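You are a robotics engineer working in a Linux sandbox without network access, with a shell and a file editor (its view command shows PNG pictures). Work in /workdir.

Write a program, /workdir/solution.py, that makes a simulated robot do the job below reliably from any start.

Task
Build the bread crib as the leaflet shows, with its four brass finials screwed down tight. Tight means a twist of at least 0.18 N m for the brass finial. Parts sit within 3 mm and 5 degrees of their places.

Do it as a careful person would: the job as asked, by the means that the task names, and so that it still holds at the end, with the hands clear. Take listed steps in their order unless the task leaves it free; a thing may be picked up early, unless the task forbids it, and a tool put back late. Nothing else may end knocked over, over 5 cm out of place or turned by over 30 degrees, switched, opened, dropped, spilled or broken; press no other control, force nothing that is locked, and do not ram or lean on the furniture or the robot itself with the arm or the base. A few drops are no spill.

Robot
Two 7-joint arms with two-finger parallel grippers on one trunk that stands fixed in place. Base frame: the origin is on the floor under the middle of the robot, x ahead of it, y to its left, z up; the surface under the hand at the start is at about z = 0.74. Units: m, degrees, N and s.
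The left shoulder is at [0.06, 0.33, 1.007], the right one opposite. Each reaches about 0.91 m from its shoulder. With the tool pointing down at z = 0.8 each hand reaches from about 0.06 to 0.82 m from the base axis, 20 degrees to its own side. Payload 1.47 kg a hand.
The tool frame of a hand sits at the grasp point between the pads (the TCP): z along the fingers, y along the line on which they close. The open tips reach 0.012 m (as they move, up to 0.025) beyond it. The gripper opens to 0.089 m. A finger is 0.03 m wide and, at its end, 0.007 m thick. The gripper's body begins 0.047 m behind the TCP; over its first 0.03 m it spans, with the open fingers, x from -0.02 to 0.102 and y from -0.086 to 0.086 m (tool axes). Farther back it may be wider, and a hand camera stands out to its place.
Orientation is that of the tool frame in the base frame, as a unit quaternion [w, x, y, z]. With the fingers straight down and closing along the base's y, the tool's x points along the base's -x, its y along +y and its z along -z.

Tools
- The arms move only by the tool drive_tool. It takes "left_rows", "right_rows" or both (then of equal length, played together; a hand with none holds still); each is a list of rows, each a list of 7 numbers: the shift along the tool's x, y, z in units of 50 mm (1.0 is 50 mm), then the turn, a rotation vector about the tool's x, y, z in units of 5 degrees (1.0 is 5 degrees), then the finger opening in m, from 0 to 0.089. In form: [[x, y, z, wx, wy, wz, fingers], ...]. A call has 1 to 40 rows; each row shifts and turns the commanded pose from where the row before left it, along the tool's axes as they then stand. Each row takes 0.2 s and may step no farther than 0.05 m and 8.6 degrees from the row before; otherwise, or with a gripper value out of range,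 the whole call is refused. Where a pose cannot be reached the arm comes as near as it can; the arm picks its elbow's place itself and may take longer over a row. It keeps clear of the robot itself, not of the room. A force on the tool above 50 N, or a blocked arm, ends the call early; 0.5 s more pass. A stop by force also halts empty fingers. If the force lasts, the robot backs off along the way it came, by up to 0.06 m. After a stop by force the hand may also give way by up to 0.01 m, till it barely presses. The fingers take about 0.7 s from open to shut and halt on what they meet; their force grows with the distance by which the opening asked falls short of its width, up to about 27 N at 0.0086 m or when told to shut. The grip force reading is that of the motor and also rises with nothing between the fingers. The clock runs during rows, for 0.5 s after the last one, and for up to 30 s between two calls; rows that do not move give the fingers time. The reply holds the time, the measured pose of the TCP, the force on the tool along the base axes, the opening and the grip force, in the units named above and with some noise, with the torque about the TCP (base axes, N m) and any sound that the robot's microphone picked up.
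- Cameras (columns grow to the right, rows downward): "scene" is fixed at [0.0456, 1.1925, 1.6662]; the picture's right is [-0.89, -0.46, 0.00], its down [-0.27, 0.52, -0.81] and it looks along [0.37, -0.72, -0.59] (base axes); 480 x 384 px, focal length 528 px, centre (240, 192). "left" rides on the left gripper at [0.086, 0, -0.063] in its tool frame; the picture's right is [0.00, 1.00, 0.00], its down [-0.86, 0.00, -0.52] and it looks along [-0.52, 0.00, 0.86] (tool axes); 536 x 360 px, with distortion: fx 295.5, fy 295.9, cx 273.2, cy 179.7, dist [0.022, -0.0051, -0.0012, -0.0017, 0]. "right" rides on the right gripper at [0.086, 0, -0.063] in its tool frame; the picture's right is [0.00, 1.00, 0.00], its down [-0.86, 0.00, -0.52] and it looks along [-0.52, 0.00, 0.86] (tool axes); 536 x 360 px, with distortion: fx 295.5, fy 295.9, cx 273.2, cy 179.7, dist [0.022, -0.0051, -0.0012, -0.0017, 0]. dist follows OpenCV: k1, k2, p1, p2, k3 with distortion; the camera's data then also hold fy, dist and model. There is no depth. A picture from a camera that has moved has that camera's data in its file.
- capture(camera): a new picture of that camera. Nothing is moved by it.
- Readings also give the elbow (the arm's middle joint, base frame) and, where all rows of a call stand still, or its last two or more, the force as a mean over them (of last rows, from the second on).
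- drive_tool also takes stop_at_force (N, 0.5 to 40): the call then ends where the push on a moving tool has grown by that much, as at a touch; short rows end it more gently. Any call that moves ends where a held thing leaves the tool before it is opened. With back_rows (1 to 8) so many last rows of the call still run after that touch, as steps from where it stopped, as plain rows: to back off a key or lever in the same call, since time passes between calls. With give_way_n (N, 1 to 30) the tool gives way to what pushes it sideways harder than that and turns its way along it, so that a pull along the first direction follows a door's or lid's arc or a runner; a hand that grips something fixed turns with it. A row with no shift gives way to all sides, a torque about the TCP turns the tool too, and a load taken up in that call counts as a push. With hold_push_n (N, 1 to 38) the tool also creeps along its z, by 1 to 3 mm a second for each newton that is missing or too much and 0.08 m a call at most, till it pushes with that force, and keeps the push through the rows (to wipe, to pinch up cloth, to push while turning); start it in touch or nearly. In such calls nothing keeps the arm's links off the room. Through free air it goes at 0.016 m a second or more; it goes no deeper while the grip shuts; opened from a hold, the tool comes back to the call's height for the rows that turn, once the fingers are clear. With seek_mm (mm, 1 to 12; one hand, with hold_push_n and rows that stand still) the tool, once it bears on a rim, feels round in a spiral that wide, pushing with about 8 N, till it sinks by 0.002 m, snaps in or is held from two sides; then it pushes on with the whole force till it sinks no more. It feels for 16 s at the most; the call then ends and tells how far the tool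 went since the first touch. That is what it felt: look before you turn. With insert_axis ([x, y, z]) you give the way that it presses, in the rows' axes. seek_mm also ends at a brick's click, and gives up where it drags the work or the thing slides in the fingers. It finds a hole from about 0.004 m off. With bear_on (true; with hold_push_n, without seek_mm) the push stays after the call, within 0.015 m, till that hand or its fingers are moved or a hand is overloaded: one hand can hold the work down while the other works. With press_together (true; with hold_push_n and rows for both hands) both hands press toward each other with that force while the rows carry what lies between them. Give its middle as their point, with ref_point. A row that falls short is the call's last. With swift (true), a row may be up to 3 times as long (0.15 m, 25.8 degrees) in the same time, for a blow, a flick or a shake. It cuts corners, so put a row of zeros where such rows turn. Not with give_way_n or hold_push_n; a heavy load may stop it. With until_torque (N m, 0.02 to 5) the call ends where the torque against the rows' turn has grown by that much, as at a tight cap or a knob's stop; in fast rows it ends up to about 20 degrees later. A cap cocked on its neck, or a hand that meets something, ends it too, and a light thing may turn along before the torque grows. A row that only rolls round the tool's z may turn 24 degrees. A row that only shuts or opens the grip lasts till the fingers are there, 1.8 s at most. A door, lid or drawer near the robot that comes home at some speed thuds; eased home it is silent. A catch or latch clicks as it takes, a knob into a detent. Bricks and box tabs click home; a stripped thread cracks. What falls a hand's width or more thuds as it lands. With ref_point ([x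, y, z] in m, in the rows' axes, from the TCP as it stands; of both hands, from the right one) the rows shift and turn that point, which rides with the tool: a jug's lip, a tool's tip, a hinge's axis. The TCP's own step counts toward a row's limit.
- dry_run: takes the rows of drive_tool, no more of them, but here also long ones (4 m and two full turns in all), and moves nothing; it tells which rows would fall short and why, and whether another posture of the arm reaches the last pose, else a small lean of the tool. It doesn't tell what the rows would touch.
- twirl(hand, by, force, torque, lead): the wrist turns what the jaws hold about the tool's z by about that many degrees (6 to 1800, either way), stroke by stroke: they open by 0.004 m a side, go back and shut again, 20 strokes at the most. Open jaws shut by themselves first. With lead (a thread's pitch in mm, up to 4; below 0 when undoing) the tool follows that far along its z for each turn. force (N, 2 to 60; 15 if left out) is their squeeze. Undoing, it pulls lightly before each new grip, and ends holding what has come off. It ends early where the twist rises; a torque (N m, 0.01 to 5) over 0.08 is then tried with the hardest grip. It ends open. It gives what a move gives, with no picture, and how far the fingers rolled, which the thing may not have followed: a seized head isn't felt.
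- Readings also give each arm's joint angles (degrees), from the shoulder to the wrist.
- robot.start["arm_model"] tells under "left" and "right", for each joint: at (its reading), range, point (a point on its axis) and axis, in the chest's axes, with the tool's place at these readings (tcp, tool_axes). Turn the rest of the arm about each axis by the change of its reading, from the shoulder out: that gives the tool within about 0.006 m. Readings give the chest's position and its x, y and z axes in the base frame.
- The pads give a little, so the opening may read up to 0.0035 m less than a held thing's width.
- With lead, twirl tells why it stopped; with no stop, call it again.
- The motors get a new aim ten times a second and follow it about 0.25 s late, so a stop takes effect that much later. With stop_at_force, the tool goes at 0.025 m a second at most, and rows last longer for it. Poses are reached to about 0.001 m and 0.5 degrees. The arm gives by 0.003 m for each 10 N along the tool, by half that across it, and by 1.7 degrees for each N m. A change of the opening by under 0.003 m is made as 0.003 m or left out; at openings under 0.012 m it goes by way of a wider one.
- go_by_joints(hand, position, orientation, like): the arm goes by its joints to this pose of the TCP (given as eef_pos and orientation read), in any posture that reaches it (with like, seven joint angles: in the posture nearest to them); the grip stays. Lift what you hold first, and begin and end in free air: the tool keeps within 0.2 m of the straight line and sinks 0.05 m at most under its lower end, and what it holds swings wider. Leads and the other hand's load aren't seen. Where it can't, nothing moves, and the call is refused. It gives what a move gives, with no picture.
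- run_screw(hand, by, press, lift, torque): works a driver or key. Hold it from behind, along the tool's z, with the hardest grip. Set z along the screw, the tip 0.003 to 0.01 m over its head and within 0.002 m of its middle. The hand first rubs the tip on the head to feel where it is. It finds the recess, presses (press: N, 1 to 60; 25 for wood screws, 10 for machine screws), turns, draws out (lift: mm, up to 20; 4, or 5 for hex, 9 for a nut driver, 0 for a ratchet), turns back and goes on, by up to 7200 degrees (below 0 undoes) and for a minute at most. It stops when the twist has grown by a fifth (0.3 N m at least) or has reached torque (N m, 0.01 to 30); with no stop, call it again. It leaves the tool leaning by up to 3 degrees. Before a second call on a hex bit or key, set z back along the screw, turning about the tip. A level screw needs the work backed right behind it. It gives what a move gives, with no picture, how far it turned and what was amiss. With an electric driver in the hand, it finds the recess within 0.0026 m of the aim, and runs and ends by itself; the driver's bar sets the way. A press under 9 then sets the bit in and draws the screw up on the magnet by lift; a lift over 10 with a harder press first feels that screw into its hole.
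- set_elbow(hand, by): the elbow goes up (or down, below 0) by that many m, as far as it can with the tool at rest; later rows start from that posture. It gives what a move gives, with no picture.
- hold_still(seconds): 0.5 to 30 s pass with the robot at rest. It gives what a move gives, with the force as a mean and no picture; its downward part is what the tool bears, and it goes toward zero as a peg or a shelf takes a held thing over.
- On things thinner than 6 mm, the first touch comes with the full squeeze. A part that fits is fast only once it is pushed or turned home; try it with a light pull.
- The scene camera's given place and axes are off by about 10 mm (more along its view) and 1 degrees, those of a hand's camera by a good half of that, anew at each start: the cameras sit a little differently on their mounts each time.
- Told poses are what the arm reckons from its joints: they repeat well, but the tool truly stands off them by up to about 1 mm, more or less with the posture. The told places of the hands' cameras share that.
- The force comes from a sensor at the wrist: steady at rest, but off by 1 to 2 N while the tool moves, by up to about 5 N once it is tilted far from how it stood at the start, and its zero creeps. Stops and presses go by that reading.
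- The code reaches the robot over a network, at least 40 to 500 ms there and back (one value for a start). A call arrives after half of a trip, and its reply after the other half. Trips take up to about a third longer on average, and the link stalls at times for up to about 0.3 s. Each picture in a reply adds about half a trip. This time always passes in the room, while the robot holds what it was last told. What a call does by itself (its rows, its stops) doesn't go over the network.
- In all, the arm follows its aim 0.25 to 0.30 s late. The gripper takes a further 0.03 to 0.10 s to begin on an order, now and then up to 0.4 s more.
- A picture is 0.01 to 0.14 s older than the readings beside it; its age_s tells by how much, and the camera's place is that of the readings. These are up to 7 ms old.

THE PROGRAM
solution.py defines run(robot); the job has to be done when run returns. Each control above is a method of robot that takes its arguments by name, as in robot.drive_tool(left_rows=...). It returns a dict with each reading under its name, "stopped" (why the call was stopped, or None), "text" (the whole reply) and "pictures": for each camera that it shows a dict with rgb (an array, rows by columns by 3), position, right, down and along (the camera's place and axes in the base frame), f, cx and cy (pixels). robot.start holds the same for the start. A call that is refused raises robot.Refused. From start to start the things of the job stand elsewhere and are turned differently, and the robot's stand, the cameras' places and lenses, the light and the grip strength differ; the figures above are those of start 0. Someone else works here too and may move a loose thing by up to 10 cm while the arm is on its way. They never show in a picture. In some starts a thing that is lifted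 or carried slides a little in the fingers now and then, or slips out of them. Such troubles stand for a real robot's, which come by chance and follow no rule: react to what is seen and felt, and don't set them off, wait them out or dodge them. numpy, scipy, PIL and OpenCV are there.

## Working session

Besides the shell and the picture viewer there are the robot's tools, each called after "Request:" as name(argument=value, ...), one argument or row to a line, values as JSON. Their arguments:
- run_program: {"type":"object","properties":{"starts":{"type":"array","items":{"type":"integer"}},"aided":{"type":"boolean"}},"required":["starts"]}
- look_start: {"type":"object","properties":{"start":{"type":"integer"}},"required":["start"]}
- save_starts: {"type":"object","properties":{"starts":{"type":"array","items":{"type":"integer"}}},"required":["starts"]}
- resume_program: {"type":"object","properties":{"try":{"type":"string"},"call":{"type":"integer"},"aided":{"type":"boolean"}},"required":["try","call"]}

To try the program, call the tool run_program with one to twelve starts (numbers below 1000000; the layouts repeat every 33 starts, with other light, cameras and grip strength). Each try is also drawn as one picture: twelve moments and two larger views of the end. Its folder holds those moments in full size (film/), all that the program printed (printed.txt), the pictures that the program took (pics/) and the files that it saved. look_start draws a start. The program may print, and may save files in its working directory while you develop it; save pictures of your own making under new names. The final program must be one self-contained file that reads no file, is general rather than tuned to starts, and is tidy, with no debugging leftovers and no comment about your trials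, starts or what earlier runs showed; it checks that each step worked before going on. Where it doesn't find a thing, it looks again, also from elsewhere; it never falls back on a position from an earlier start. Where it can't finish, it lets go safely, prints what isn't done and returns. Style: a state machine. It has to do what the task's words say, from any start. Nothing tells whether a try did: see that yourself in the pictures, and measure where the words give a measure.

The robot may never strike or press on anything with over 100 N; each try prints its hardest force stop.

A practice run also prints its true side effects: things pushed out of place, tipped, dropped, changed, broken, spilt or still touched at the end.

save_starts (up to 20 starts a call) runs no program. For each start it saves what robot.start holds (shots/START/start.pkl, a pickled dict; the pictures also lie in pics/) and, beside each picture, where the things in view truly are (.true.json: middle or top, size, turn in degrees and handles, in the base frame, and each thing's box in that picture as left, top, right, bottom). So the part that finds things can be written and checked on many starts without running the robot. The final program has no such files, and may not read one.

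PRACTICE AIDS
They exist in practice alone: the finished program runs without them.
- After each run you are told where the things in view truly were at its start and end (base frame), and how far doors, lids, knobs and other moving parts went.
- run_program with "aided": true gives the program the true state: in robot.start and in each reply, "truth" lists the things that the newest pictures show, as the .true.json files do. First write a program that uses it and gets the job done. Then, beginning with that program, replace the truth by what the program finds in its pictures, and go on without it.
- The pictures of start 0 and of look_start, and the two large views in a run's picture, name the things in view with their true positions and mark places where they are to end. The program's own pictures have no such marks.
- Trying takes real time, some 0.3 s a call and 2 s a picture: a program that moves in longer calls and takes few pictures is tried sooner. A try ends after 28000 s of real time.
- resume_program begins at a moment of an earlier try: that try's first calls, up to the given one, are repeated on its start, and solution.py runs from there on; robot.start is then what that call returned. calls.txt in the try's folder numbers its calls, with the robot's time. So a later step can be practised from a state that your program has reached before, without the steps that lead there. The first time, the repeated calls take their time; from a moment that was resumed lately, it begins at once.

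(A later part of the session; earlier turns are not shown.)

```bash
cd /workdir; cat src/p6_job.py
```

```text
# ---------------------------------------------------------------- the job

STATIONS = [(0.42, 20), (0.66, 14), (0.72, -8), (0.74, -30), (0.52, -38), (0.42, -10)]   # radius, azimuth outward
ROUND_VIEWS = [(-140, 0), (-70, 12), (0, 35), (70, 12), (140, 0)]                        # twist, lean outward
GRIPPED = (0.003, 0.0005, 0.0002, 0.3, 1.0, 0.3)    # how far a part may sit off in the fingers: as it is taken,
CARRIED = (0.0003, 0.0005, 0.004, 0.3, 1.0, 0.3)    # after it may have slid down,
BLOCKED = (0.003, 0.0007, 0.003, 0.5, 3.0, 0.4)     # and after it has missed its seat
CRIB_PLAY = (0.004, 0.004, 0.0001, 0.02, 0.02, 2.0)
SEEN = 0.4                  # the share of its outline that a thing shows where it is
HOVER = 0.010               # how far over its entry a part is held for a last look
ENTERED = {SPINDLE: 0.008, POST: 0.008, LONG_RAIL: 0.012, SHORT_RAIL: 0.012, FINIAL: 0.008}    # height over the seat
THREAD = 0.001              # how far a finial sinks in a turn
PRESS = 14.0                # N on a rail
TWIST = 0.19                # N m that a finial must take
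MAX_SETBACKS = 16
MAX_PICKS = 90


class Job:
    """The state machine. Each state is a method that returns the next state, or raises a Setback."""

    def __init__(self, robot):
        self.robot = robot
        self.arms = [Arm(robot, side) for side in ("left", "right")]
        self.arm = self.arms[1]                 # the arm at work; the other one is parked
        self.table = Thing(None, np.eye(4))
        self.seats = crib_seats()
        self.crib = None
        self.fixtures = {}                      # the leaflet and the rack, by kind
        self.loose = []
        self.part = self.move = self.seat = None
        self.goals = []                         # the (host, seat) that the part at work may go to
        self.surveyed = False                   # whether things are known to be where they were seen
        self.setbacks = self.picks = self.misses = 0

    def run(self):
        state = self.choose
        while state:
            try:
                state = state()
            except (Setback, self.robot.Refused, ValueError) as setback:
                print(f"{state.__name__}: {setback}")
                self.setbacks += 1
                state = self.recover if self.setbacks <= MAX_SETBACKS + 3 else None
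        self.report()

    # ------------------------------------------------------------ helpers

    def things(self, but=None):
        return [thing for thing in [self.crib, *self.fixtures.values(), *self.loose] if thing is not but]

    def open_seats(self, kind):
        return [(self.crib, seat) for seat in self.seats if seat.kind is kind and not seat.filled]

    def rack_seats(self):
        """The seats of the rack over which there is nothing."""
        if not (rack := self.fixtures.get(RACK)):
            return []
        taken = KDTree(skin_of(self.things(but=rack))[:, :2])
        return [(rack, seat) for seat in rack_seats() if taken.query((rack.pose @ seat.pose)[:2, 3])[0] > 0.012]

    def spare_seats(self, kind, rest):
        """Places to put a part by. A spindle stands safer in the rack than on the table."""
        stands = kind is SPINDLE and lean_of(rest) < 1
        spare = [(self.table, Seat(kind, pose, cost=3.0 * stands)) for pose in free_places(kind, rest, self.things())]
        return spare + self.rack_seats() * stands

    def seat_of(self, part):
        """The open seat of the crib that a part is in, if any."""
        for _, seat in self.open_seats(part.kind):
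            error = invert(self.crib.pose @ seat.pose) @ part.pose
            lean = min(lean_of(error), 180 - lean_of(error)) if part.kind.two_ended else lean_of(error)
            if norm(error[:2, 3]) < 0.003 and abs(error[2, 3]) < ENTERED[part.kind] and lean < 5:
                return seat
        return None

    def in_crib(self, part):
        return np.all(np.abs(apply(invert(self.crib.pose), part.skin())[:, :2]) < BASE.size[:2] / 2, axis=1).any()

    def park(self):
        self.arm.travel(self.arm.at(0.36, 50 * self.arm.outward, 1.08), exact=False)

    def take_turn(self, arm):
        if arm is not self.arm:
            self.park()
            self.arm = arm
        return arm

    def look_round(self, point, arm=None):
        """Five close views of a point, by the arm on its side unless one is named."""
        arm = self.take_turn(arm or min(self.arms, key=lambda arm: norm(arm.shoulder - point)))
        return [arm.look_at(point, *way) for way in ROUND_VIEWS]

    def refit(self, thing, views, least=SEEN):
        """Corrects the pose of a thing from fresh views, and makes sure that it is still there."""
        play = CRIB_PLAY if thing is self.crib else ON_TABLE
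        if fit(thing, views, self.things(but=thing), play, unseen=1.0) < least:
            raise Setback(f"the {thing.kind.name} is not where it was")

    def measure_hold(self, view, play):
        """Finds how the part sits in the fingers."""
        arm, part = self.arm, view.held[0]
        if not arm.holds(arm.part.width):
            raise Setback(f"the {part.kind.name} is not in the fingers")
        frame = shift(*apply(view.tool, PAD * UP)) @ turn(z=heading(view.tool[:3, 1]) - 90)
        fit(part, [view], self.things(), play, frame=frame, reaches=(16, 8, 4, 3))
        arm.part.pose = invert(view.tool) @ part.pose

    # ------------------------------------------------------------ finding things

    def survey(self):
        """Looks over the whole table with both hands, after each setback from other places."""
        aside = (0, 6, -6)[self.setbacks % 3]
        views = []
        for arm in sorted(self.arms, key=lambda arm: arm is not self.arm):
            for radius, azimuth in STATIONS:
                self.take_turn(arm).travel(arm.at(radius, azimuth * arm.outward + aside, 1.1, 2 * aside, outward=31),
                                           exact=False)
                views.append(arm.look())
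            if not self.crib:
                arm.table_colour = table_colour(views[-len(STATIONS):])
        self.find_crib(views)
        self.find_the_rest(views)
        for kind in (LONG_RAIL, SHORT_RAIL, POST, FINIAL, SPINDLE):
            while self.missing(kind) > 0 and self.search(kind, views):
                pass
        self.surveyed = True
        return self.choose

    def missing(self, kind):
        return len(self.open_seats(kind)) - sum(part.kind is kind for part in self.loose)

    def find_crib(self, views):
        if self.crib and fit(self.crib, views, [], CRIB_PLAY) > 0.6:
            return
        poses = guesses(BASE, 1, views, [])
        if not poses:
            raise Setback("the base is not in sight")
        crib = Thing(BASE, poses[0], self.seats)
        if self.crib and crib.pose[:2, 0] @ self.crib.pose[:2, 0] < 0:
            crib.pose = crib.pose @ turn(z=180)
        for arm in sorted(self.arms, key=lambda arm: arm is not self.arm):
            views = views + self.look_round(apply(crib.pose, 0.04 * UP), arm)
        if fit(crib, views, [], (0.01, 0.01, 0.0002, 0.5, 0.5, 3), reaches=(24, 24, 16, 16, 10, 10, 6, 6, 3, 3, 3),
               camera_play=(0.005, 0.005, 0.01, 0.7, 0.7, 0.7)) < 0.6:
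            raise Setback("the base does not fit its pictures")
        self.crib = crib

    def find_the_rest(self, views):
        """Finds the leaflet and the rack, and the parts that are where they were seen before or laid out."""
        expected, self.loose = self.loose, []
        for kind in (LEAFLET, RACK):
            for thing in find(kind, 1, views, self.things(but=self.fixtures.get(kind)), least=0.2):
                self.fixtures[kind] = thing
        self.confirm(expected, views)
        if self.missing(SPINDLE) > 0:
            self.confirm([Thing(SPINDLE, rack.pose @ seat.pose) for rack, seat in self.rack_seats()], views)
        if not self.picks:
            for kind in (LONG_RAIL, SHORT_RAIL, POST, FINIAL):
                self.loose += find(kind, self.missing(kind), views, self.things())

    def confirm(self, parts, views):
        """Adds those of these parts to the loose ones that the views bear out."""
        self.loose += [part for part in parts if fit(part, views, self.things() + parts, ON_TABLE, reaches=(4, 3)) > 0.5]

    def search(self, kind, views):
        """Looks closely at what may be a missing part, and then at the crib. Returns whether it has found one."""
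        points = [middle for middle, _ in itertools.islice(sightings(kind, views, self.things()), 3)]
        for point in points + [apply(self.crib.pose, 0.03 * UP)]:
            close = self.look_round(point)
            for middle, axis in itertools.islice(sightings(kind, close, self.things()), 2):
                part, share = identify(kind, middle, axis, close, self.things())
                if share > SEEN and not any(part.overlaps(other) for other in self.loose if other.kind is kind):
                    if seat := self.seat_of(part):
                        seat.filled = True
                    else:
                        self.loose.append(part)
                    return True
        return False

    # ------------------------------------------------------------ choosing

    def choose(self):
        """Settles on the next step, in the leaflet's order. What has fallen into the crib comes out first."""
        self.part = self.move = None
        if self.setbacks > MAX_SETBACKS or self.picks > MAX_PICKS:
            return self.finish
        if not self.surveyed:
            return self.survey
        self.seat = self.next_seat()
        if not self.seat:
            return self.inspect
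        strays = [part for part in self.loose if self.in_crib(part)]
        if not strays and self.seat.filled:
            return self.regrip if self.seat.kind is FINIAL else self.press
        if not strays and self.rod_out_of_reach():
            return self.pull
        parts = strays[-1:] or [part for part in self.loose if part.kind is self.seat.kind]
        if not parts:
            self.setbacks += 3
            raise Setback(f"no {self.seat.kind.name} is in sight")
        self.plan_for(parts, direct=parts[0].kind is self.seat.kind and len(strays) < 2)
        if self.move:
            return self.approach
        if strays and (seat := self.blocker(strays[-1])):
            seat.filled = seat.fast = False
            self.loose.append(Thing(seat.kind, self.crib.pose @ seat.pose))
            return self.choose
        self.part = parts[0]
        self.setbacks += 1
        raise Setback(f"there is no way to bring a {self.part.kind.name} to its place")

    def next_seat(self):
        """A rail is pressed home before the next one is laid; a finial that is not yet tight waits for the others."""
        undone = [seat for seat in self.seats if not seat.done]
        return max((seat for seat in undone if seat.kind is undone[0].kind),
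                   key=lambda seat: seat.filled != (seat.kind is FINIAL), default=None)

    def plan_for(self, parts, direct):
        """Plans the next move of one of these parts: to the crib, or to where it is handed over or turned further."""
        kind, things = parts[0].kind, self.things(but=parts[0] if len(parts) == 1 else None)
        onward = self.open_seats(kind)
        self.goals = onward * direct
        cost, self.part, self.move = plan(self.arms, parts, self.goals, things)
        if not self.move and not any(picks(self.arms, part, skin_of(self.things())) for part in parts):
            return
        for number, rest in enumerate(kind.rests):
            if cost < (np.inf if number else 5.5):
                return
            spare = self.spare_seats(kind, rest)
            for host, seat in spare:
                seat.cost += 1.5 + plan(self.arms, [Thing(kind, host.pose @ seat.pose)], onward, things)[0]
            spare = [(host, seat) for host, seat in spare if seat.cost < np.inf]
            onward, self.goals = onward + spare, self.goals + spare
            cost, self.part, self.move = plan(self.arms, parts, self.goals, things)

    def blocker(self, stray):
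        """The seat whose part has to come out again before the hand can get at a part that lies in the crib."""
        filled = [seat for seat in self.seats if seat.filled]
        moves = picks(self.arms, stray, skin_of([Thing(BASE, self.crib.pose), *self.things(but=self.crib)]))
        if not moves or picks(self.arms, stray, skin_of(self.things())):
            return None
        if filled[-1].kind not in (SPINDLE, POST):
            return filled[-1]
        skins = {seat: Thing(seat.kind, self.crib.pose @ seat.pose).skin() for seat in filled}
        ways = {move: [seat for seat in filled if clearance(move.tool, move.opening, skins[seat]) < 0.003]
                for move in moves}
        seats = ways[min(moves, key=lambda move: move.cost + 3 * len(ways[move]))]
        return (seats or filled)[-1]

    def screwing_pose(self, arm, seat):
        """The pose of the hand on a finial in this seat, at the beginning of a stroke."""
        tool = self.crib.pose @ seat.pose @ shift(z=FINIAL.grip + PAD) @ FINGERS_DOWN
        return tool @ turn(z=arm.polar(tool)[3] - STROKE_START)

    def screwing_arm(self, seat):
        return max(self.arms, key=lambda arm: arm.slack(self.screwing_pose(arm, seat)))

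    def lack_of_reach(self, seat):
        arm = self.screwing_arm(seat)
        return 0.003 - arm.slack(shift(z=0.03) @ self.screwing_pose(arm, seat))

    def rod_out_of_reach(self):
        """The finial's seat on the bare rod that lies farthest beyond the reach of an upright hand, if any."""
        seat = max((seat for seat in self.seats if seat.kind is FINIAL), key=self.lack_of_reach)
        return seat if self.lack_of_reach(seat) > 0 and len(self.open_seats(POST)) == len(ROD_SPOTS) else None

    def pull(self):
        """Draws the base nearer by a rod, so that its finial can be screwed on."""
        seat = self.rod_out_of_reach()
        arm, rod = self.screwing_arm(seat), Thing(ROD, self.crib.pose @ seat.pose @ shift(z=-0.058))
        self.move = next(iter(picks([arm], rod, skin_of(self.things()))), None)
        if not self.move:
            raise Setback("the base is out of reach")
        grip = invert(self.crib.pose) @ self.move.tool
        self.take_turn(arm).opening = self.move.opening
        arm.travel(self.move.tool)
        self.refit(self.crib, [arm.look()])
        if arm.lower(self.crib.pose @ grip, (0, 0.005)):
            raise Setback("something is in the way at the rod")
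        arm.set_fingers(0)
        way = (arm.shoulder - rod.pose[:3, 3]) * (1, 1, 0)
        way *= min(self.lack_of_reach(seat) + 0.004, 0.015) / norm(way)
        arm.drive([shift(*way * share) @ arm.aim for share in np.linspace(0.1, 1, 10)], stop_at_force=20)
        arm.set_fingers(self.move.opening)
        self.picks += 1
        self.crib.pose = shift(*way / 2) @ self.crib.pose
        views = [arm.look_at(apply(self.crib.pose, 0.04 * UP), twist, 20) for twist in (-30, 30)]
        if fit(self.crib, views, self.things(but=self.crib), (0.01, 0.01, 0.0002, 0.3, 0.3, 6),
               reaches=(24, 16, 10, 6, 3, 3)) < SEEN:
            raise Setback("the base is not where it was drawn")
        return self.choose

    # ------------------------------------------------------------ bringing a part

    def approach(self):
        """Goes over the part, makes sure of its place, and comes down round it."""
        arm, part, move = self.take_turn(self.move.arm), self.part, self.move
        self.picks += 1
        grip = invert(part.pose) @ move.tool
        arm.opening = move.opening
        arm.travel(move.tool)
        self.refit(part, [arm.look()], least=0.15)
        if arm.lower(part.pose @ grip, (0.008, 0.005), (0, 0.002)) and arm.height_over(part.pose @ grip) > 0.003:
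            raise Setback(f"something is in the way at the {part.kind.name}")
        return self.grasp

    def grasp(self):
        """Shuts the fingers, and checks by their width and by a look that they have the part."""
        arm, part = self.arm, self.part
        arm.set_fingers(0)
        held, found = Thing(part.kind, self.move.hold.copy()), invert(arm.pose) @ part.pose
        if not arm.holds(held.width):
            raise Setback(f"the fingers did not close on the {part.kind.name}")
        held.pose[[0, 2], 3] = found[[0, 2], 3]
        self.loose.remove(part)
        arm.part, self.misses = held, 0
        swung = not part.kind.round and angle_between(found, held.pose) > 3
        self.measure_hold(arm.look(), CARRIED if swung else GRIPPED)
        return self.unscrew if part.kind is FINIAL and self.seat_of(part) else self.carry

    def carry(self):
        """Takes the part over the seat that suits the way it is held."""
        arm = self.arm
        self.move = put(arm, arm.part.pose, self.goals, skin_of(self.things()))
        if not self.move:
            raise Setback(f"there is no place for the {arm.part.kind.name} as it is held")
        arm.travel(self.move.tool)
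        return self.align if self.surveyed else self.insert

    def align(self):
        """Measures the part and its host, first from high up, then just over the seat."""
        arm, (host, seat) = self.arm, self.move.goal
        place = invert(host.pose) @ self.move.tool @ self.move.hold
        views = []
        for last in (False, True):
            views.append(arm.look())
            self.measure_hold(views[-1], BLOCKED if self.misses else CARRIED)
            if host is not self.table:
                self.refit(host, views)
            self.move.hold = arm.part.pose
            self.move.tool = host.pose @ place @ invert(self.move.hold)
            if not last and arm.lower(self.move.tool, (seat.entry + HOVER, 0.005)) and host is not self.table:
                raise Setback(f"something is in the way of the {seat.kind.name}")
        return self.insert

    def insert(self):
        """Lowers the part till it bears, and checks that this is in its seat."""
        arm, tool, (host, seat) = self.arm, self.move.tool, self.move.goal
        stages = [(seat.entry - 0.006, 0.0015), (0.008, 0.005)] if seat.entry > 0.03 else []
        arm.lower(tool, (seat.entry + HOVER, 0.005), *stages, (-0.006, 0.0015))
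        if host is self.table:
            return self.release
        if arm.height_over(tool) > ENTERED[seat.kind]:
            arm.seek()
            aside = shift(*(arm.aim - tool)[:2, 3])
            host.pose, tool = aside @ host.pose, aside @ tool
            self.move.tool = tool
            arm.lower(tool, (-0.006, 0.0015))
        height = arm.height_over(tool)
        if height > ENTERED[seat.kind] + 0.002:
            arm.drive(2 * [shift(z=seat.entry + HOVER - height) @ arm.aim])
            self.misses += 1
            if self.misses > 2:
                raise Setback(f"the {seat.kind.name} does not go in")
            return self.align
        self.seat = seat
        return self.screw if seat.kind is FINIAL else self.release

    def release(self):
        """Lets go, rises, and checks that the part has stayed."""
        arm, (host, seat) = self.arm, self.move.goal
        arm.part = None
        arm.set_fingers(self.move.opening)
        arm.travel(arm.aim)
        if not self.surveyed:
            return self.choose
        view = arm.look()
        self.part = Thing(seat.kind, host.pose @ seat.pose)
        self.loose.append(self.part)
        if host is self.crib:
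            self.refit(host, [view])
            self.part.pose = host.pose @ seat.pose
        if seat.kind not in RAILS or host is not self.crib:
            self.refit(self.part, [view], least=0.2)
        if host is self.crib:
            self.loose.remove(self.part)
            seat.filled = True
        return self.choose

    def press(self):
        """Presses a rail home with shut fingers, and checks how high it then lies."""
        seat = self.seat
        place, (length, _, height) = self.crib.pose @ seat.pose, seat.kind.size
        arm = self.take_turn(max(self.arms, key=lambda arm: arm.slack(place @ FINGERS_DOWN) + 0.03 * (arm is self.arm)))
        arm.set_fingers(0)
        for offset in (0, 0.2, -0.2, 0):
            tool = self.pressing_pose(arm, apply(place, (offset * length, 0, height / 2)))
            arm.travel(tool)
            arm.lower(tool, (0.014, 0.005), (-0.008, 0.002), force=PRESS)
            if arm.height_over(tool) < -0.003:
                break
            if not offset and arm.height_over(tool) < 0.002:
                seat.fast = True
                return self.choose
        seat.filled = False
        raise Setback(f"the {seat.kind.name} does not lie in its seat")

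    @staticmethod
    def pressing_pose(arm, point):
        """The most upright pose in which the shut fingertips touch this point."""
        for outward in range(0, 45, 5):
            tool = arm.at(*arm.polar(shift(*point))[:3], outward=outward) @ shift(z=-tip_reach(0))
            tool = shift(*tool[:2, 0] * 0.013 * np.sign(outward), point[2] - lowest(tool, 0)[0]) @ tool
            if arm.reaches(shift(z=0.03) @ tool):
                break
        return tool

    # ------------------------------------------------------------ screwing

    def regrip(self):
        """Comes down again on a finial that is on its rod but not yet tight."""
        arm = self.take_turn(self.screwing_arm(self.seat))
        arm.opening = FINIAL.width + 0.012
        arm.travel(self.screwing_pose(arm, self.seat))
        self.refit(self.crib, [arm.look()])
        if arm.lower(self.screwing_pose(arm, self.seat), (0.002, 0.003)):
            raise Setback("something is in the way at the finial")
        return self.screw

    def stroke(self, **options):
        """Grips the finial, turns it about its rod, lets go and turns back. Returns whether the twist ended the turn."""
        arm, seat = self.arm, self.seat
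        if arm.opening:
            arm.set_fingers(0)
        if not arm.holds(FINIAL.width):
            seat.filled = False
            raise Setback("the finial is not on its rod")
        rod, home = self.crib.pose @ seat.pose, self.screwing_pose(arm, seat)
        start = invert(rod) @ arm.aim
        ended = arm.drive([rod @ turn(z=-23.8 * row) @ start for row in range(1, 13)], **options)
        arm.set_fingers(FINIAL.width + 0.009)
        turned = STROKE_START - arm.polar(arm.aim)[3]
        height = max(arm.aim[2, 3] - home[2, 3] - turned / 360 * THREAD, 0)
        arm.drive([arm.aim @ turn(z=-turned * share) for share in (1 / 3, 2 / 3, 1)] + [home @ shift(z=-height)])
        return ended

    def screw(self):
        """Runs the finial down its rod, till it takes the twist that makes it tight."""
        self.arm.part, self.seat.filled = None, True
        for _ in range(16):
            if self.stroke(until_torque=TWIST):
                return self.tighten
        self.setbacks += 2
        raise Setback("the finial does not take the twist")

    def tighten(self):
        """Wrings the finial while the pads slip on it, as the wrist springs back a little when the twist stops it."""
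        for _ in range(2):
            self.stroke()
        self.seat.fast = True
        return self.choose

    def unscrew(self):
        """Turns a finial off its rod again."""
        arm = self.arm
        for _ in range(3):
            arm.twirl(by=-1800, lead=-1)
            if arm.holds(FINIAL.width):
                arm.opening = 0
                return self.carry
        arm.part = None
        raise Setback("the finial does not come off")

    # ------------------------------------------------------------ setbacks and the end

    def recover(self):
        """Forgets the part at work, puts down what is still held, and has everything looked at afresh."""
        arm, self.surveyed = self.arm, False
        if self.move:
            self.move.arm.failures.append(self.move.tool)
        if self.part in self.loose:
            self.loose.remove(self.part)
        arm.drive([arm.aim])
        if arm.part and arm.width > 0.005:
            kind, as_held = arm.part.kind, arm.pose @ arm.part.pose
            self.goals = []
            for rank, rest in enumerate([*kind.rests[:2], shift(*-as_held[:3, 3]) @ as_held]):
                self.goals += [(self.table, Seat(kind, pose, cost=10.0 * rank))
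                               for pose in free_places(kind, rest, self.things())]
            return self.carry
        arm.part = None
        if not arm.opening:
            arm.set_fingers(min(arm.width + 0.012, OPEN))
        return self.choose

    def inspect(self):
        """Looks at the finished crib from all round. A finial that is not down is seen to again."""
        views = self.look_round(apply(self.crib.pose, 0.08 * UP))
        self.refit(self.crib, views)
        for seat in self.seats[len(SPINDLE_SPOTS) + len(ROD_SPOTS):]:
            seat.filled = False
            part = Thing(seat.kind, self.crib.pose @ seat.pose)
            seat.filled = fit(part, views, self.things(), LEVEL, reaches=(5, 3, 3), unseen=1.0) > 0.2
            seat.fast = seat.filled and norm((part.pose - self.crib.pose @ seat.pose)[:3, 3]) < 0.0025
        if (seat := self.next_seat()) and seat.kind is FINIAL:
            self.setbacks += 3
            raise Setback("a finial is not down on the rails")
        return self.finish

    def finish(self):
        self.park()

    def report(self):
        undone = [seat.kind.name + (" is not fast" if seat.filled else " is not seen in its place")
                  for seat in self.seats if not seat.done]
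        print("Not done: a " + ", a ".join(undone) + "." if undone else "The crib is built and its finials are tight.")


def run(robot):
    Job(robot).run()
```

```bash
cd /workdir; cat src/p1_geo.py src/p2_arm.py
```

```text
"""Builds the bread crib: spindles, posts, long rails, short rails, finials.

Lengths are in metres and angles in degrees. A pose is a 4 x 4 matrix in the base frame.
"""
import itertools
from dataclasses import dataclass, field
from functools import cached_property

import cv2
import numpy as np
from scipy.ndimage import gaussian_filter, map_coordinates
from scipy.spatial import ConvexHull, KDTree
from scipy.spatial.transform import Rotation

TABLE_Z = 0.74
UP = np.array([0.0, 0.0, 1.0])


# ---------------------------------------------------------------- poses

def shift(x=0.0, y=0.0, z=0.0):
    pose = np.eye(4)
    pose[:3, 3] = x, y, z
    return pose


def turn(x=0.0, y=0.0, z=0.0):
    """The pose that turns by this rotation vector."""
    pose = np.eye(4)
    pose[:3, :3] = cv2.Rodrigues(np.radians([x, y, z]))[0]
    return pose


def nudge(change):
    """The pose of six small changes: three shifts and three turns."""
    return shift(*change[:3]) @ turn(*change[3:])


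def invert(pose):
    inverse = np.eye(4)
    inverse[:3, :3] = pose[:3, :3].T
    inverse[:3, 3] = -pose[:3, 3] @ pose[:3, :3]
    return inverse


def apply(pose, points):
    return np.asarray(points) @ pose[:3, :3].T + pose[:3, 3]


def rotation_of(pose):
    return Rotation.from_matrix(pose[:3, :3]).as_rotvec(degrees=True)


def heading(vector):
    return float(np.degrees(np.arctan2(vector[1], vector[0])))


def wrap(angle, period=360.0):
    return (angle + period / 2) % period - period / 2


def norm(vectors):
    return np.linalg.norm(vectors, axis=-1)


def lean_of(pose):
    """The angle between a part's own z and the vertical."""
    return float(np.degrees(np.arccos(np.clip(pose[2, 2], -1, 1))))


def angle_between(one, two):
    """The angle of the turn from one pose to the other."""
    return float(np.degrees(np.arccos(np.clip((np.sum(one[:3, :3] * two[:3, :3]) - 1) / 2, -1, 1))))


def pointing(axis):
    """The turn that lays x along this axis and keeps y level."""
    return turn(z=heading(axis)) @ turn(y=-np.degrees(np.arctan2(axis[2], norm(axis[:2]))))


FINGERS_DOWN = turn(x=180)


# ---------------------------------------------------------------- arms

OPEN = 0.089
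TOUCH = 6.0                 # the force that ends a careful move
TRAVEL_Z = 0.91             # on the way, nothing that an arm carries hangs lower
SWING_RADIUS = 0.66         # an arm swings no farther out, which keeps it off the leaflet
MAX_TWIST = 152.0
MAX_SWIVEL = 30.0           # of the upper arm; beyond it the elbow is put up again
WRIST_BEHIND, WRIST_ASIDE, WRIST_RANGE = 0.247, 0.076, 0.642
UPPER_ARM, FOREARM, FOREARM_KINK = 0.298, 0.351, 12.7
CAMERA_PLACE, CAMERA_RAY = (0.086, 0, -0.063), (-0.4, 0, 0.916)     # the ray passes above the fingers
HAND_CORNERS = np.array([(x, side * y, z) for side in (-1, 1) for x, y, z in [
    (-0.013, 0.025, 0.025), (0.013, 0.025, 0.025), (0.118, 0.024, -0.05), (-0.06, 0.064, -0.078)]])


class Setback(Exception):
    """A step has not worked out."""


def rows_for(step):
    """Equal rows of drive_tool, without the opening, that make up this step."""
    way, spin = step[:3, 3], rotation_of(step)
    only_rolls = norm(way) < 1e-7 and norm(spin[:2]) < 1e-5
    count = int(np.ceil(max(norm(way) / 0.045, norm(spin) / (23.9 if only_rolls else 8.4), 1e-3)))
    way = np.linalg.solve(sum(turn(*spin * k / count)[:3, :3] for k in range(count)), way)
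    return count * [np.r_[way / 0.05, spin / count / 5].round(5).tolist()]


def steps_between(start, end):
    """Polar coordinates from the start, which is left out, to the end, about a row apart."""
    change = end - start
    way = norm([change[0], np.radians(change[1]) * max(start[0], end[0]), change[2]])
    angle = abs(change[1] + change[3]) + norm(change[4:]) + 0.3 * abs(change[1])
    return np.linspace(start, end, int(max(way / 0.035, angle / 7.5) + 1.95))[1:]


class Arm:
    """One arm. It keeps track of the commanded pose, to which all rows refer."""

    def __init__(self, robot, side):
        self.robot, self.side, self.reply = robot, side, robot.start
        model = robot.start["arm_model"][side]
        self.shoulder = np.add(robot.start["chest position"], model["point"][0])
        self.outward = np.sign(self.shoulder[1])
        self.roll_sign = np.sign(model["axis"][6][2])
        self.aim = self.pose
        self.opening = OPEN
        self.part = None            # what the fingers hold, with its pose in the tool's frame
        self.failures = []          # poses at which something went wrong
        self.camera_error = np.zeros(6)
        self.table_colour = None

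    def reading(self, name):
        return self.reply[f"{self.side}_{name}"]

    @property
    def pose(self):
        w, x, y, z = self.reading("orientation")
        pose = shift(*self.reading("eef_pos"))
        pose[:3, :3] = Rotation.from_quat([x, y, z, w]).as_matrix()
        return pose

    @property
    def width(self):
        return self.reading("grip_width")

    def polar(self, pose):
        """Radius, azimuth, height, twist and lean (sideways, outward) of a tool pose, seen from the shoulder."""
        offset = pose[:3, 3] - self.shoulder
        azimuth = heading(offset)
        local = turn(z=-azimuth) @ pose
        along = local[:3, 2]
        tilt = np.degrees(np.arctan2(norm(along[:2]), -along[2]))
        outward, sideways = tilt * along[:2] / max(norm(along[:2]), 1e-9)
        twist = heading((turn(-sideways, outward) @ local)[:3, 0])
        return np.array([norm(offset[:2]), azimuth, pose[2, 3], twist, sideways, outward])

    def at(self, radius, azimuth, height, twist=0.0, sideways=0.0, outward=0.0):
        """The tool pose with these polar coordinates. With no twist the camera is on the far side."""
        return (shift(*self.shoulder[:2], height) @ turn(z=azimuth) @ shift(radius)
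                @ turn(sideways, -outward) @ turn(z=twist) @ FINGERS_DOWN)

    def slack(self, pose):
        """How much farther the arm could stretch at this pose."""
        offset = pose[:3, 3] - WRIST_BEHIND * pose[:3, 2] - self.shoulder
        along = offset @ pose[:3, 2]
        return WRIST_RANGE - np.hypot(along, norm(offset - along * pose[:3, 2]) - WRIST_ASIDE)

    def wrist_roll(self, pose):
        """About the angle of the last joint at this pose, with the elbow up."""
        offset = pose[:3, 3] - WRIST_BEHIND * pose[:3, 2] - self.shoulder
        wrist = norm(offset[:2]) - WRIST_ASIDE, offset[2]
        cosine = (FOREARM ** 2 + norm(wrist) ** 2 - UPPER_ARM ** 2) / (2 * FOREARM * norm(wrist))
        droop = np.degrees(np.arccos(min(cosine, 1))) + FOREARM_KINK - heading(wrist)
        return heading((turn(z=heading(offset)) @ turn(y=droop))[:3, 0] @ pose[:3, :3])

    def reaches(self, pose):
        if self.slack(pose) < 0:
            return False
        (radius, _, _, twist), roll = self.polar(pose)[:4], self.wrist_roll(pose)
        return radius > 0.25 and max(abs(twist), abs(roll)) < MAX_TWIST and abs(roll - twist) < 70

    def drawn_in(self, polar):
        """The pose of these polar coordinates, brought as far toward the shoulder as the reach demands."""
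        polar = np.array(polar)
        while (slack := self.slack(self.at(*polar))) < -1e-4 and polar[0] > 0.3:
            polar[0] += slack
        return self.at(*polar)

    def raised(self, polar):
        """These polar coordinates, so high that the hand and its part clear all that stands on the table."""
        corners = np.vstack([HAND_CORNERS, *([self.part.corners()] if self.part else [])])
        lack = TRAVEL_Z - apply(self.at(*polar), corners)[:, 2].min()
        return polar + max(lack, 0) * np.eye(6)[2]

    def drive(self, poses, **options):
        """Goes through the poses, with one row each where that is enough. Returns whether a touch ended it."""
        rows = [[*row, float(self.opening)] for start, end in zip([self.aim, *poses], poses)
                for row in rows_for(invert(start) @ end)]
        for first in range(0, len(rows), 40):
            self.reply = self.robot.drive_tool(**{f"{self.side}_rows": rows[first:first + 40]}, **options)
            if stopped := self.reply["stopped"]:
                self.aim = self.pose
                if "asked" not in stopped:
                    raise Setback(stopped)
                return True
        self.aim = poses[-1]
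        return False

    def travel(self, target, exact=True):
        """Rises, goes over everything on arcs about the shoulder, and comes to rest at or above the target."""
        here = self.polar(self.aim)
        here[3] += 360 * round((self.roll_sign * self.reading("joint angles")[6] - here[3]) / 360)
        start, end = self.raised(here), self.raised(self.polar(target))
        corners = [start, end]
        if abs(end[1] - start[1]) > 4 or abs(end[3] - start[3]) > 15:
            corners[1:1] = [np.r_[min(corner[0], SWING_RADIUS), corner[1:]] for corner in corners]
        path = [*steps_between(here, start), start]
        for one, two in zip(corners, corners[1:]):
            path += map(self.raised, steps_between(one, two))
        self.drive([self.drawn_in(polar) for polar in path + [end, end]])
        if abs(self.reading("joint angles")[2]) > MAX_SWIVEL:
            self.reply = self.robot.set_elbow(hand=self.side, by=0.3)
        error = invert(self.aim) @ self.pose
        share = 1.0 if norm(error[:3, 3]) > 0.0015 or norm(rotation_of(error)) > 0.8 else 0.25
        self.aim = self.aim @ nudge(share * np.r_[error[:3, 3], rotation_of(error)])
        if exact and (norm(error[:3, 3]) > 0.01 or norm(rotation_of(error)) > 5):
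            raise Setback(f"the {self.side} arm fell short of a pose")

    def height_over(self, target):
        return self.pose[2, 3] - target[2, 3]

    def lower(self, target, *stages, force=TOUCH):
        """Comes down on the target in stages of (height over it, step). Returns whether a touch ended it."""
        def above(height):
            return self.drawn_in(self.polar(shift(z=height) @ target))

        heights = [self.aim[2, 3] - target[2, 3]]
        for height, step in stages:
            heights += [*np.linspace(heights[-1], height, int(np.ceil(abs(heights[-1] - height) / step)) + 1)[1:]]
        touched = self.drive([above(height) for height in heights + heights[-1:]], stop_at_force=force)
        if touched:
            self.aim = above(self.height_over(target))
        return touched

    def seek(self):
        """Feels round for the hole that the part bears beside, and pushes it in."""
        self.reply = self.robot.drive_tool(**{f"{self.side}_rows": 3 * [7 * [0]]}, hold_push_n=8, seek_mm=3,
                                           insert_axis=(-self.aim[2, :3]).tolist())
        self.aim = self.pose

    def set_fingers(self, opening):
        self.opening = opening
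        self.drive([self.aim])

    def holds(self, width):
        return abs(self.width - width) < 0.0035

    def twirl(self, **options):
        """Lets the wrist turn what the fingers hold. Returns why it stopped."""
        self.reply = self.robot.twirl(hand=self.side, force=60, **options)
        self.aim, self.opening = self.pose, self.width
        return self.reply["stopped"] or ""

    def look(self):
        return View(self, self.robot.capture(camera=self.side)["pictures"][self.side])

    def look_at(self, point, twist, outward):
        """Takes a picture of a point from above, with this twist and lean of the hand."""
        tool = self.at(*self.polar(shift(*point))[:2], max(0.98, point[2] + 0.17), twist, outward=outward)
        eye, ray = apply(tool, CAMERA_PLACE), tool[:3, :3] @ CAMERA_RAY
        polar = self.polar(shift(*point - eye - ray * (point[2] - eye[2]) / ray[2]) @ tool)
        self.travel(self.at(np.clip(polar[0], 0.3, 0.72), *polar[1:]), exact=False)
        return self.look()
```

```bash
cd /workdir; cat src/p3_shapes.py src/p5_plan.py
```

```text
# ---------------------------------------------------------------- shapes

TABLE, BLACK, OAK, WALNUT, ASH, BRASS, COPPER, GREEN, PAPER = range(9)
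RING = np.array([(np.cos(angle), np.sin(angle), 0) for angle in np.radians(np.arange(7.5, 360, 15))])


class Piece:
    """A convex body of one material, with points strewn along its edges and round its holes.

    It is given in mm. A hole is (x, y, diameter) and shows as a dark disc in the top and the bottom face.
    """

    def __init__(self, material, corners, holes=()):
        self.material, self.corners = material, np.array(corners) / 1000
        low, high = self.corners.min(axis=0), self.corners.max(axis=0)
        self.box = np.array(list(itertools.product(*zip(low, high))))
        hull = ConvexHull(self.corners)
        self.planes, self.triangles = np.unique(hull.equations.round(6), axis=0), self.corners[hull.simplices]
        samples = []
        for face, others in enumerate(hull.neighbors):
            for k, other in enumerate(others):
                one, two = hull.equations[[face, other], :3]
                if face < other and one @ two < 0.9999:
                    start, end = np.delete(self.triangles[face], k, axis=0)
                    count = int(np.ceil(norm(end - start) / 0.004))
                    samples += [(start + (end - start) * (n + 0.5) / count, end - start, one, two)
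                                for n in range(count)]
        edge_count = len(samples)
        for (x, y, diameter), (z, face) in itertools.product(holes, [(high[2], UP), (low[2], -UP)]):
            samples += [((x / 1000, y / 1000, z) + diameter / 2000 * out, np.cross(UP, out), face, -out)
                        for out in RING[::2]]
        self.points, self.tangents, self.one, self.two = np.array(samples).transpose(1, 0, 2)
        self.rims = np.arange(len(samples)) >= edge_count

    @cached_property
    def skin(self):
        """Points all over the surface."""
        points = []
        for triangle in self.triangles:
            count = int(norm(triangle - np.roll(triangle, 1, axis=0)).max() / 0.005) + 1
            shares = [(i, j, count - i - j) for i in range(count + 1) for j in range(count + 1 - i)]
            points.append(np.array(shares) @ triangle / count)
        points = np.vstack(points)
        return points[np.unique(np.round(points / 0.004), axis=0, return_index=True)[1]]

    def contour(self, eye):
        """The points on the outline as seen from the eye, the outward normals there, and which are on holes."""
        rays = (self.points - eye) / norm(self.points - eye)[:, None]
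        one, two = np.sum(self.one * rays, axis=1), np.sum(self.two * rays, axis=1)
        on = np.where(self.rims, one < -0.4, one * two < 0)
        normals = np.cross(rays[on], self.tangents[on])
        outward = np.where(self.rims[:, None], self.two, self.one + self.two)[on]
        return self.points[on], normals * np.sign(np.sum(normals * outward, axis=1))[:, None], self.rims[on]

    def entry(self, eye, rays):
        """How far each ray runs till it enters the body."""
        closing = rays @ self.planes[:, :3].T
        runs = -(self.planes[:, :3] @ eye + self.planes[:, 3]) / np.where(closing == 0, 1e-12, closing)
        enter, leave = np.where(closing < 0, runs, 0).max(axis=1), np.where(closing >= 0, runs, np.inf).min(axis=1)
        return np.where(enter < leave, enter, np.inf)


def block(material, xs, ys, zs, holes=()):
    return Piece(material, list(itertools.product(xs, ys, zs)), holes)


def slab(material, length, width, height, holes=()):
    """A block about its middle, with bevelled top edges."""
    return Piece(material, [(x * (length / 2 - inset), y * (width / 2 - inset), z) for x in (-1, 1) for y in (-1, 1)
                            for inset, z in [(0, -height / 2), (0, height / 2 - 3), (3, height / 2)]], holes)


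def drum(material, rings, x=0.0, y=0.0, holes=()):
    """A turned body from (height, diameter) pairs."""
    return Piece(material, np.vstack([(x, y, z) + diameter / 2 * RING for z, diameter in rings]), holes)


@dataclass(eq=False)
class Kind:
    """A kind of thing, as pieces about its middle."""
    name: str
    pieces: list
    bulk: int = None                # how many of the pieces make up its footprint, if not all
    rests: tuple = (np.eye(4),)     # the turns in which it can stand or lie, in the order of their use
    yaw_range: float = 90.0         # how far it may be turned about the vertical, up to its symmetry
    round: bool = False             # a turned part, about its z
    two_ended: bool = False         # either end may be up
    grip: float = 0.0               # how far above its middle the pads hold it when it stands
    offsets: tuple = (0.0,)         # how far from its middle, either way, they may hold it when it lies

    @property
    def material(self):
        return self.pieces[0].material

    @cached_property
    def corners(self):
        return np.vstack([piece.corners for piece in self.pieces[:self.bulk]])

    @cached_property
    def size(self):
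        return np.ptp(self.corners, axis=0)

    @property
    def width(self):
        return self.size[1]

    @property
    def long_axis(self):
        return 2 if self.round else 0

    def resting(self, x, y, turned):
        """The pose on the table at this place."""
        return shift(x, y, TABLE_Z - apply(turned, self.corners)[:, 2].min()) @ turned


SPINDLE_SPOTS = [(-52, -52), (0, -52), (52, -52), (104, 0), (52, 52), (0, 52), (-52, 52), (-104, 0)]
ROD_SPOTS = [(-104, -52), (104, -52), (104, 52), (-104, 52)]

BASE = Kind("base", [slab(OAK, 250, 146, 24, [(*spot, 12.4) for spot in SPINDLE_SPOTS])]
            + [drum(COPPER, [(12, 5.6), (111, 5.6)], *spot) for spot in ROD_SPOTS]
            + [drum(BRASS, [(111, 6), (122.5, 6)], *spot) for spot in ROD_SPOTS], bulk=1)
ROD = Kind("rod", [drum(COPPER, [(-55, 6), (55, 6)])], round=True, grip=0.012)
RACK = Kind("rack", [slab(GREEN, 172, 84, 30)])
LEAFLET = Kind("leaflet", [Piece(PAPER, [(x + back, y, z) for x, z in [(-76, -133), (70, 133)]
                                         for y in (-210, 210) for back in (0, 6)]),
                           block(PAPER, (-74, 114), (-210, 210), (-133, -129))], bulk=1, yaw_range=40)
ROUND_RESTS = (np.eye(4), turn(y=90))
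RAIL_RESTS = (np.eye(4), turn(y=90), turn(x=90), turn(x=180))
SPINDLE = Kind("spindle", [drum(ASH, [(-59, 8.5), (-56, 12), (56, 12), (59, 8.5)])],
               rests=ROUND_RESTS, round=True, two_ended=True, grip=0.043, offsets=(0.0, 0.022, 0.043))
POST = Kind("post", [drum(WALNUT, [(-42, 25.5), (42, 25.5)], holes=[(0, 0, 8.5)])],
            rests=ROUND_RESTS, round=True, two_ended=True, grip=0.031, offsets=(0.0, 0.026))
FINIAL = Kind("finial", [drum(BRASS, [(-14, 21.5), (-11.5, 21.5), (-8, 15)]),
                         drum(BRASS, [(-8, 15), (-3.5, 25), (7, 25), (11.8, 19.5), (14.3, 8)])],
              rests=(*ROUND_RESTS, turn(x=180)), round=True, grip=0.003, offsets=(0.0, 0.008))
LONG_RAIL = Kind("long rail", [block(OAK, xs, (-12, 12), (-8, top), holes) for xs, top, holes in [
    ((-128, -117), 8, []), ((-117, -91.3), 0, [(-104, 0, 6.7)]),
    ((-91.3, 91.3), 8, [(x, 0, 12.2) for x in (-52, 0, 52)]),
    ((91.3, 117), 0, [(104, 0, 6.7)]), ((117, 128), 8, [])]], rests=RAIL_RESTS, offsets=(0.0, 0.026, 0.052, 0.078))
SHORT_RAIL = Kind("short rail", [block(OAK, xs, (-12, 12), (bottom, 8), holes) for xs, bottom, holes in [
    ((-76, -65), -8, []), ((-65, -39.3), 0, [(-52, 0, 6.7)]), ((-39.3, 39.3), -8, [(0, 0, 12.2)]),
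    ((39.3, 65), 0, [(52, 0, 6.7)]), ((65, 76), -8, [])]], rests=RAIL_RESTS, offsets=(0.0, 0.026, 0.052))
RAILS = (LONG_RAIL, SHORT_RAIL)
FINGER = Kind("finger", [Piece(BLACK, [(side * x, y, z) for side in (-1, 1) for x, y, z in [
    (12, 0, 1), (12, 7, 1), (16.5, 0, -11), (16.5, 8, -11), (17, 0, -70), (17, 18, -70)]])])


@dataclass(eq=False)
class Seat:
    """A place for a part in its host's frame. The part first meets the host when it is the entry above it."""
    kind: Kind
    pose: np.ndarray
    entry: float = 0.0
    filled: bool = False
    fast: bool = False              # a rail is pressed home, a finial is screwed tight
    cost: float = 0.0               # of bringing the part on from here, if it is only put by

    @property
    def done(self):
        return self.filled and (self.fast or self.kind in (SPINDLE, POST))


def crib_seats():
    """The seats in the leaflet's order."""
    return ([Seat(SPINDLE, shift(x / 1000, y / 1000, 0.052), 0.019) for x, y in SPINDLE_SPOTS]
            + [Seat(POST, shift(x / 1000, y / 1000, 0.054), 0.111) for x, y in ROD_SPOTS]
            + [Seat(LONG_RAIL, shift(0, y, 0.104), 0.027) for y in (-0.052, 0.052)]
            + [Seat(SHORT_RAIL, shift(x, 0, 0.104) @ turn(z=90), 0.019) for x in (-0.104, 0.104)]
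            + [Seat(FINIAL, shift(x / 1000, y / 1000, 0.126), 0.011) for x, y in ROD_SPOTS])


def rack_seats():
    return [Seat(SPINDLE, shift(x, y, 0.049), 0.025) for x in (-0.069, -0.023, 0.023, 0.069) for y in (-0.026, 0.026)]


@dataclass(eq=False)
class Thing:
    """A thing in its pose, with its seats."""
    kind: Kind
    pose: np.ndarray
    seats: list = field(default_factory=list)

    def bodies(self):
        members = [(self.kind, self.pose)] + [(seat.kind, self.pose @ seat.pose) for seat in self.seats if seat.filled]
        return [(piece, pose) for kind, pose in members for piece in kind.pieces]

    def corners(self):
        return apply(self.pose, self.kind.corners)

    def skin(self):
        return np.vstack([apply(pose, piece.skin) for piece, pose in self.bodies()])

    @property
    def width(self):
        """Its size along the y of the frame that its pose is given in."""
        return self.kind.size[np.abs(self.pose[1, :3]).argmax()]

    def overlaps(self, other):
        return any(np.all(np.abs(apply(invert(one.pose), two.pose[:3, 3])) < one.kind.size / 2)
                   for one, two in [(self, other), (other, self)])


def tip_reach(opening):
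    """How far the fingertips stand beyond the TCP."""
    return np.sqrt(0.055 ** 2 - (opening / 2 - 0.009) ** 2) - 0.0299


def fingers(tool, opening):
    return [Thing(FINGER, tool @ turn(z=angle) @ shift(0, opening / 2, tip_reach(opening))) for angle in (0, 180)]
# ---------------------------------------------------------------- planning

PAD = 0.013                 # the point between the pads that is put on a part, beyond the TCP
BY_THE_TIPS = 0.0065        # so far off its axis a finial is held that is to be laid on its side
STROKE_START = 145.0        # the twist at which a screwing stroke begins
MAX_TILT = 62.0
PITCHES = (0, 10, -10, 20, -20, 30, -30, 38, 45, -45, 60, -60)
ROLLS = (0, 6, -6, 12, -12, 17, -17, 22, -22)
YAWS = [turn(z=yaw) for yaw in range(0, 360, 10)]


def hand_boxes(opening):
    """Boxes round one half of the hand, as (from x, to x, from y, to y, to z). They run on backward without end."""
    gap, tip = opening / 2, tip_reach(opening)
    return np.array([(-0.013, 0.013, gap, gap + 0.007, tip), (-0.016, 0.016, gap, gap + 0.012, tip - 0.011),
                     (-0.018, 0.018, gap, gap + 0.030, -0.020), (-0.020, 0.020, gap, max(0.064, gap + 0.042), -0.035),
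                     (-0.035, 0.035, 0, 0.056, -0.047), (0.0, 0.118, 0, 0.024, -0.050),
                     (-0.060, 0.0, 0, 0.040, -0.078), (-0.065, 0.065, 0, 0.065, -0.135)])


def lowest(tool, opening):
    """The height of the lowest corner of each of the hand's boxes."""
    boxes, (across, along, ahead) = hand_boxes(opening), tool[2, :3]
    return tool[2, 3] + (across * boxes[:, :2]).min(axis=1) - abs(along) * boxes[:, 3] + ahead * boxes[:, 4]


def clearance(tool, opening, points):
    """The gap between the hand and the nearest of these points, up to 0.02."""
    x, y, z = apply(invert(tool), points).T
    near = (x > -0.085) & (x < 0.14) & (np.abs(y) < 0.11) & (z < 0.045)
    x, y, z = x[near, None], np.abs(y[near, None]), z[near, None]
    x0, x1, y0, y1, z1 = hand_boxes(opening).T
    return np.maximum.reduce([x0 - x, x - x1, y0 - y, y - y1, z - z1]).min(initial=0.02)


def tilt_of(tool):
    return 180 - lean_of(tool)


@dataclass(eq=False)
class Move:
    """A pose of the hand at a part, with the opening that has room there, and how awkward it is."""
    cost: float
    arm: Arm
    tool: np.ndarray
    opening: float
    hold: np.ndarray                # the part's pose in the tool's frame
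    goal: tuple = None              # the host and the seat that the part is put in


def rate(arm, tool, width, points, floor=TABLE_Z):
    """The cost of a pose and the best opening for it, or None if it is out of reach or has no room."""
    if tilt_of(tool) > MAX_TILT or not arm.reaches(tool) or not arm.reaches(shift(z=0.03) @ tool):
        return None
    options = []
    for opening in (width + 0.020, width + 0.009):
        heights = lowest(tool, opening) - floor
        room = min(clearance(tool, opening, points), heights[4:].min() - 0.006) if heights.min() > -0.0001 else 0
        if room > 0.0015:
            options.append((3 * max(0, 1 - room / 0.009) ** 2 + max(0, 1 - room / 0.02), opening))
        if room > 0.006:
            break
    if not options:
        return None
    cost, opening = min(options)
    cost += sum(2 * np.exp(-(norm(tool[:3, 3] - pose[:3, 3]) / 0.02) ** 2 - (angle_between(tool, pose) / 30) ** 2)
                for pose in arm.failures)
    return cost + tilt_of(tool) / 15 + max(0, 1 - arm.slack(tool) / 0.01) / 2 + (arm.polar(tool)[3] / 250) ** 2, opening


def grip_frames(part):
    """Frames for the pads on a part, with y across it and z upward: (cost, frames that hold it alike, rolls)."""
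    kind, pose = part.kind, part.pose
    if abs(pose[2, kind.long_axis]) > 0.8:
        frame = pose if kind.round else pose @ turn(y=90)
        groups = [YAWS] if kind.round else [[yaw] for yaw in YAWS[::9]]
        if kind is FINIAL and frame[2, 2] < 0:
            groups += [[yaw @ shift(offset) for yaw in YAWS] for offset in (-BY_THE_TIPS, BY_THE_TIPS)]
        frame = frame @ turn(x=180 * (frame[2, 2] < 0)) @ shift(z=kind.grip)
        return [(0, [frame @ yaw for yaw in group], (0,)) for group in groups]
    frame = (shift(*pose[:3, 3]) @ pointing(pose[:3, 2]) if kind.round
             else min((pose @ turn(x=roll) for roll in range(0, 360, 90)), key=lean_of))
    return [(abs(offset) * (0 if kind.round else 50), [frame @ shift(offset) @ turn(z=yaw)], ROLLS)
            for offset in np.union1d(kind.offsets, np.negative(kind.offsets)) for yaw in (0, 180)]


def on_part(frame, pitch, width, floor):
    """The tool pose with the pads at this frame, raised along its z where the fingertips would meet the floor."""
    tool = frame @ turn(y=pitch) @ FINGERS_DOWN @ shift(z=-PAD)
    lack = floor + (0.0005 if abs(frame[2, 1]) > 0.05 else 0.0025) - lowest(tool, width + 0.009)[:2].min()
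    return shift(*frame[:3, 2] * max(lack, 0) / frame[2, 2]) @ tool


def picks(arms, part, points):
    """The best pose of each arm for each way to hold this part, cheapest first.

    The hand comes straight down, so all that is under one of the points is out of its way too.
    """
    floor = max(TABLE_Z, part.corners()[:, 2].min())
    points = points[norm(points[:, :2] - part.pose[:2, 3]) < 0.35]
    points = np.vstack([points - depth * UP for depth in (0, 0.025, 0.05, 0.075)])
    points = points[points[:, 2] > floor + 0.003]
    moves = []
    for (cost, frames, rolls), pitch in itertools.product(grip_frames(part), PITCHES):
        width = Thing(part.kind, invert(frames[0]) @ part.pose).width
        hold = invert(on_part(frames[0], pitch, width, floor)) @ part.pose
        options = {arm: [] for arm in arms}
        for frame, roll in itertools.product(frames, rolls if abs(pitch) <= 20 else (0,)):
            frame = frame @ turn(x=roll)
            tool = on_part(frame, pitch, width, floor)
            if part.kind.round and lowest(invert(frame) @ tool, width)[0] > -0.003:
                continue
            for arm in arms:
                if rated := rate(arm, tool, width, points, floor):
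                    extra = abs(pitch) / 30 + abs(roll) / 8
                    options[arm].append(Move(cost + extra + rated[0], arm, tool, rated[1], hold))
        moves += [min(found, key=lambda move: move.cost) for found in options.values() if found]
    return sorted(moves, key=lambda move: move.cost)


def alike(kind, pose):
    """The poses in which a part sits as well as in this one."""
    turns = np.array(YAWS if kind.round else YAWS[::18])
    return pose @ (np.vstack([turns, turns @ turn(x=180)]) if kind.two_ended else turns)


def put(arm, hold, goals, points):
    """The best pose of this arm to put what it holds in one of these (host, seat), or None."""
    options = []
    for host, seat in goals:
        place, in_crib, width = host.pose @ seat.pose, host.kind is BASE, Thing(seat.kind, hold).width
        tools = alike(seat.kind, place) @ invert(hold)
        for tool in tools[tools[:, 2, 2] < -np.cos(np.radians(MAX_TILT))]:
            if not arm.reaches(shift(z=seat.entry + 0.012) @ tool):
                continue
            if in_crib and seat.kind is FINIAL and (tilt_of(tool) > 3 or arm.polar(tool)[3] < STROKE_START - 12):
                continue
            if rated := rate(arm, tool, width, points):
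                cost = seat.cost + rated[0] - 0.3 * place[0, 3]
                if in_crib:
                    outward = (place - host.pose)[:2, 3]
                    cost += 0.3 * (1 - tool[:2, 0] @ outward / norm(outward))
                    cost += 40 * abs(hold[0, 3]) * (seat.kind in RAILS)
                options.append(Move(cost, arm, tool, rated[1], hold, (host, seat)))
    return min(options, key=lambda move: move.cost, default=None)


def skin_of(things):
    return np.vstack([thing.skin() for thing in things])


def plan(arms, parts, goals, things):
    """The cheapest (cost, part, pick) that brings one of the parts to one of the goals in one go."""
    best, puts = (np.inf, None, None), {}
    if not goals:
        return best
    choices = [(pick, part) for part in parts for pick in picks(arms, part, skin_of({*things, part}))]
    for pick, part in sorted(choices, key=lambda choice: choice[0].cost):
        if pick.cost + min(seat.cost for _, seat in goals) > best[0] - 0.3:
            break
        tilt = pick.hold[:3, part.kind.long_axis] if part.kind.round else pick.hold[:3, :3].ravel()
        way = pick.arm, *tilt.round(1), *pick.hold[:3, 3].round(3)
        if way not in puts:
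            puts[way] = put(pick.arm, pick.hold, goals, skin_of(thing for thing in things if thing is not part))
        if puts[way] and pick.cost + puts[way].cost < best[0]:
            best = pick.cost + puts[way].cost, part, pick
    return best


def free_places(kind, rest, things):
    """Poses for a part that rests in this way at a few roomy spots of the table, those between the arms first."""
    taken = KDTree(skin_of(things)[:, :2])
    spots = np.array(list(itertools.product(np.arange(0.32, 0.68, 0.02), np.arange(-0.44, 0.45, 0.02))))
    upright, places = abs(rest[2, 2]) > 0.999, []
    for yaw in (0,) if kind.round and upright else range(0, 180 if upright or kind.two_ended else 360, 45):
        footprint = Thing(kind, turn(z=yaw) @ rest).skin()[::5, :2]
        room = taken.query(spots[:, None] + footprint)[0].min(axis=1)
        merit = np.minimum(room, 0.08) - 0.1 * norm(spots - (0.48, 0))
        merit[room < 0.025] = -np.inf
        for _ in range(5 if kind.round and upright else 3):
            if merit.max() > -np.inf:
                spot = spots[merit.argmax()]
                places.append(kind.resting(*spot, turn(z=yaw) @ rest))
                merit[norm(spots - spot) < 0.15] = -np.inf
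    return places
```

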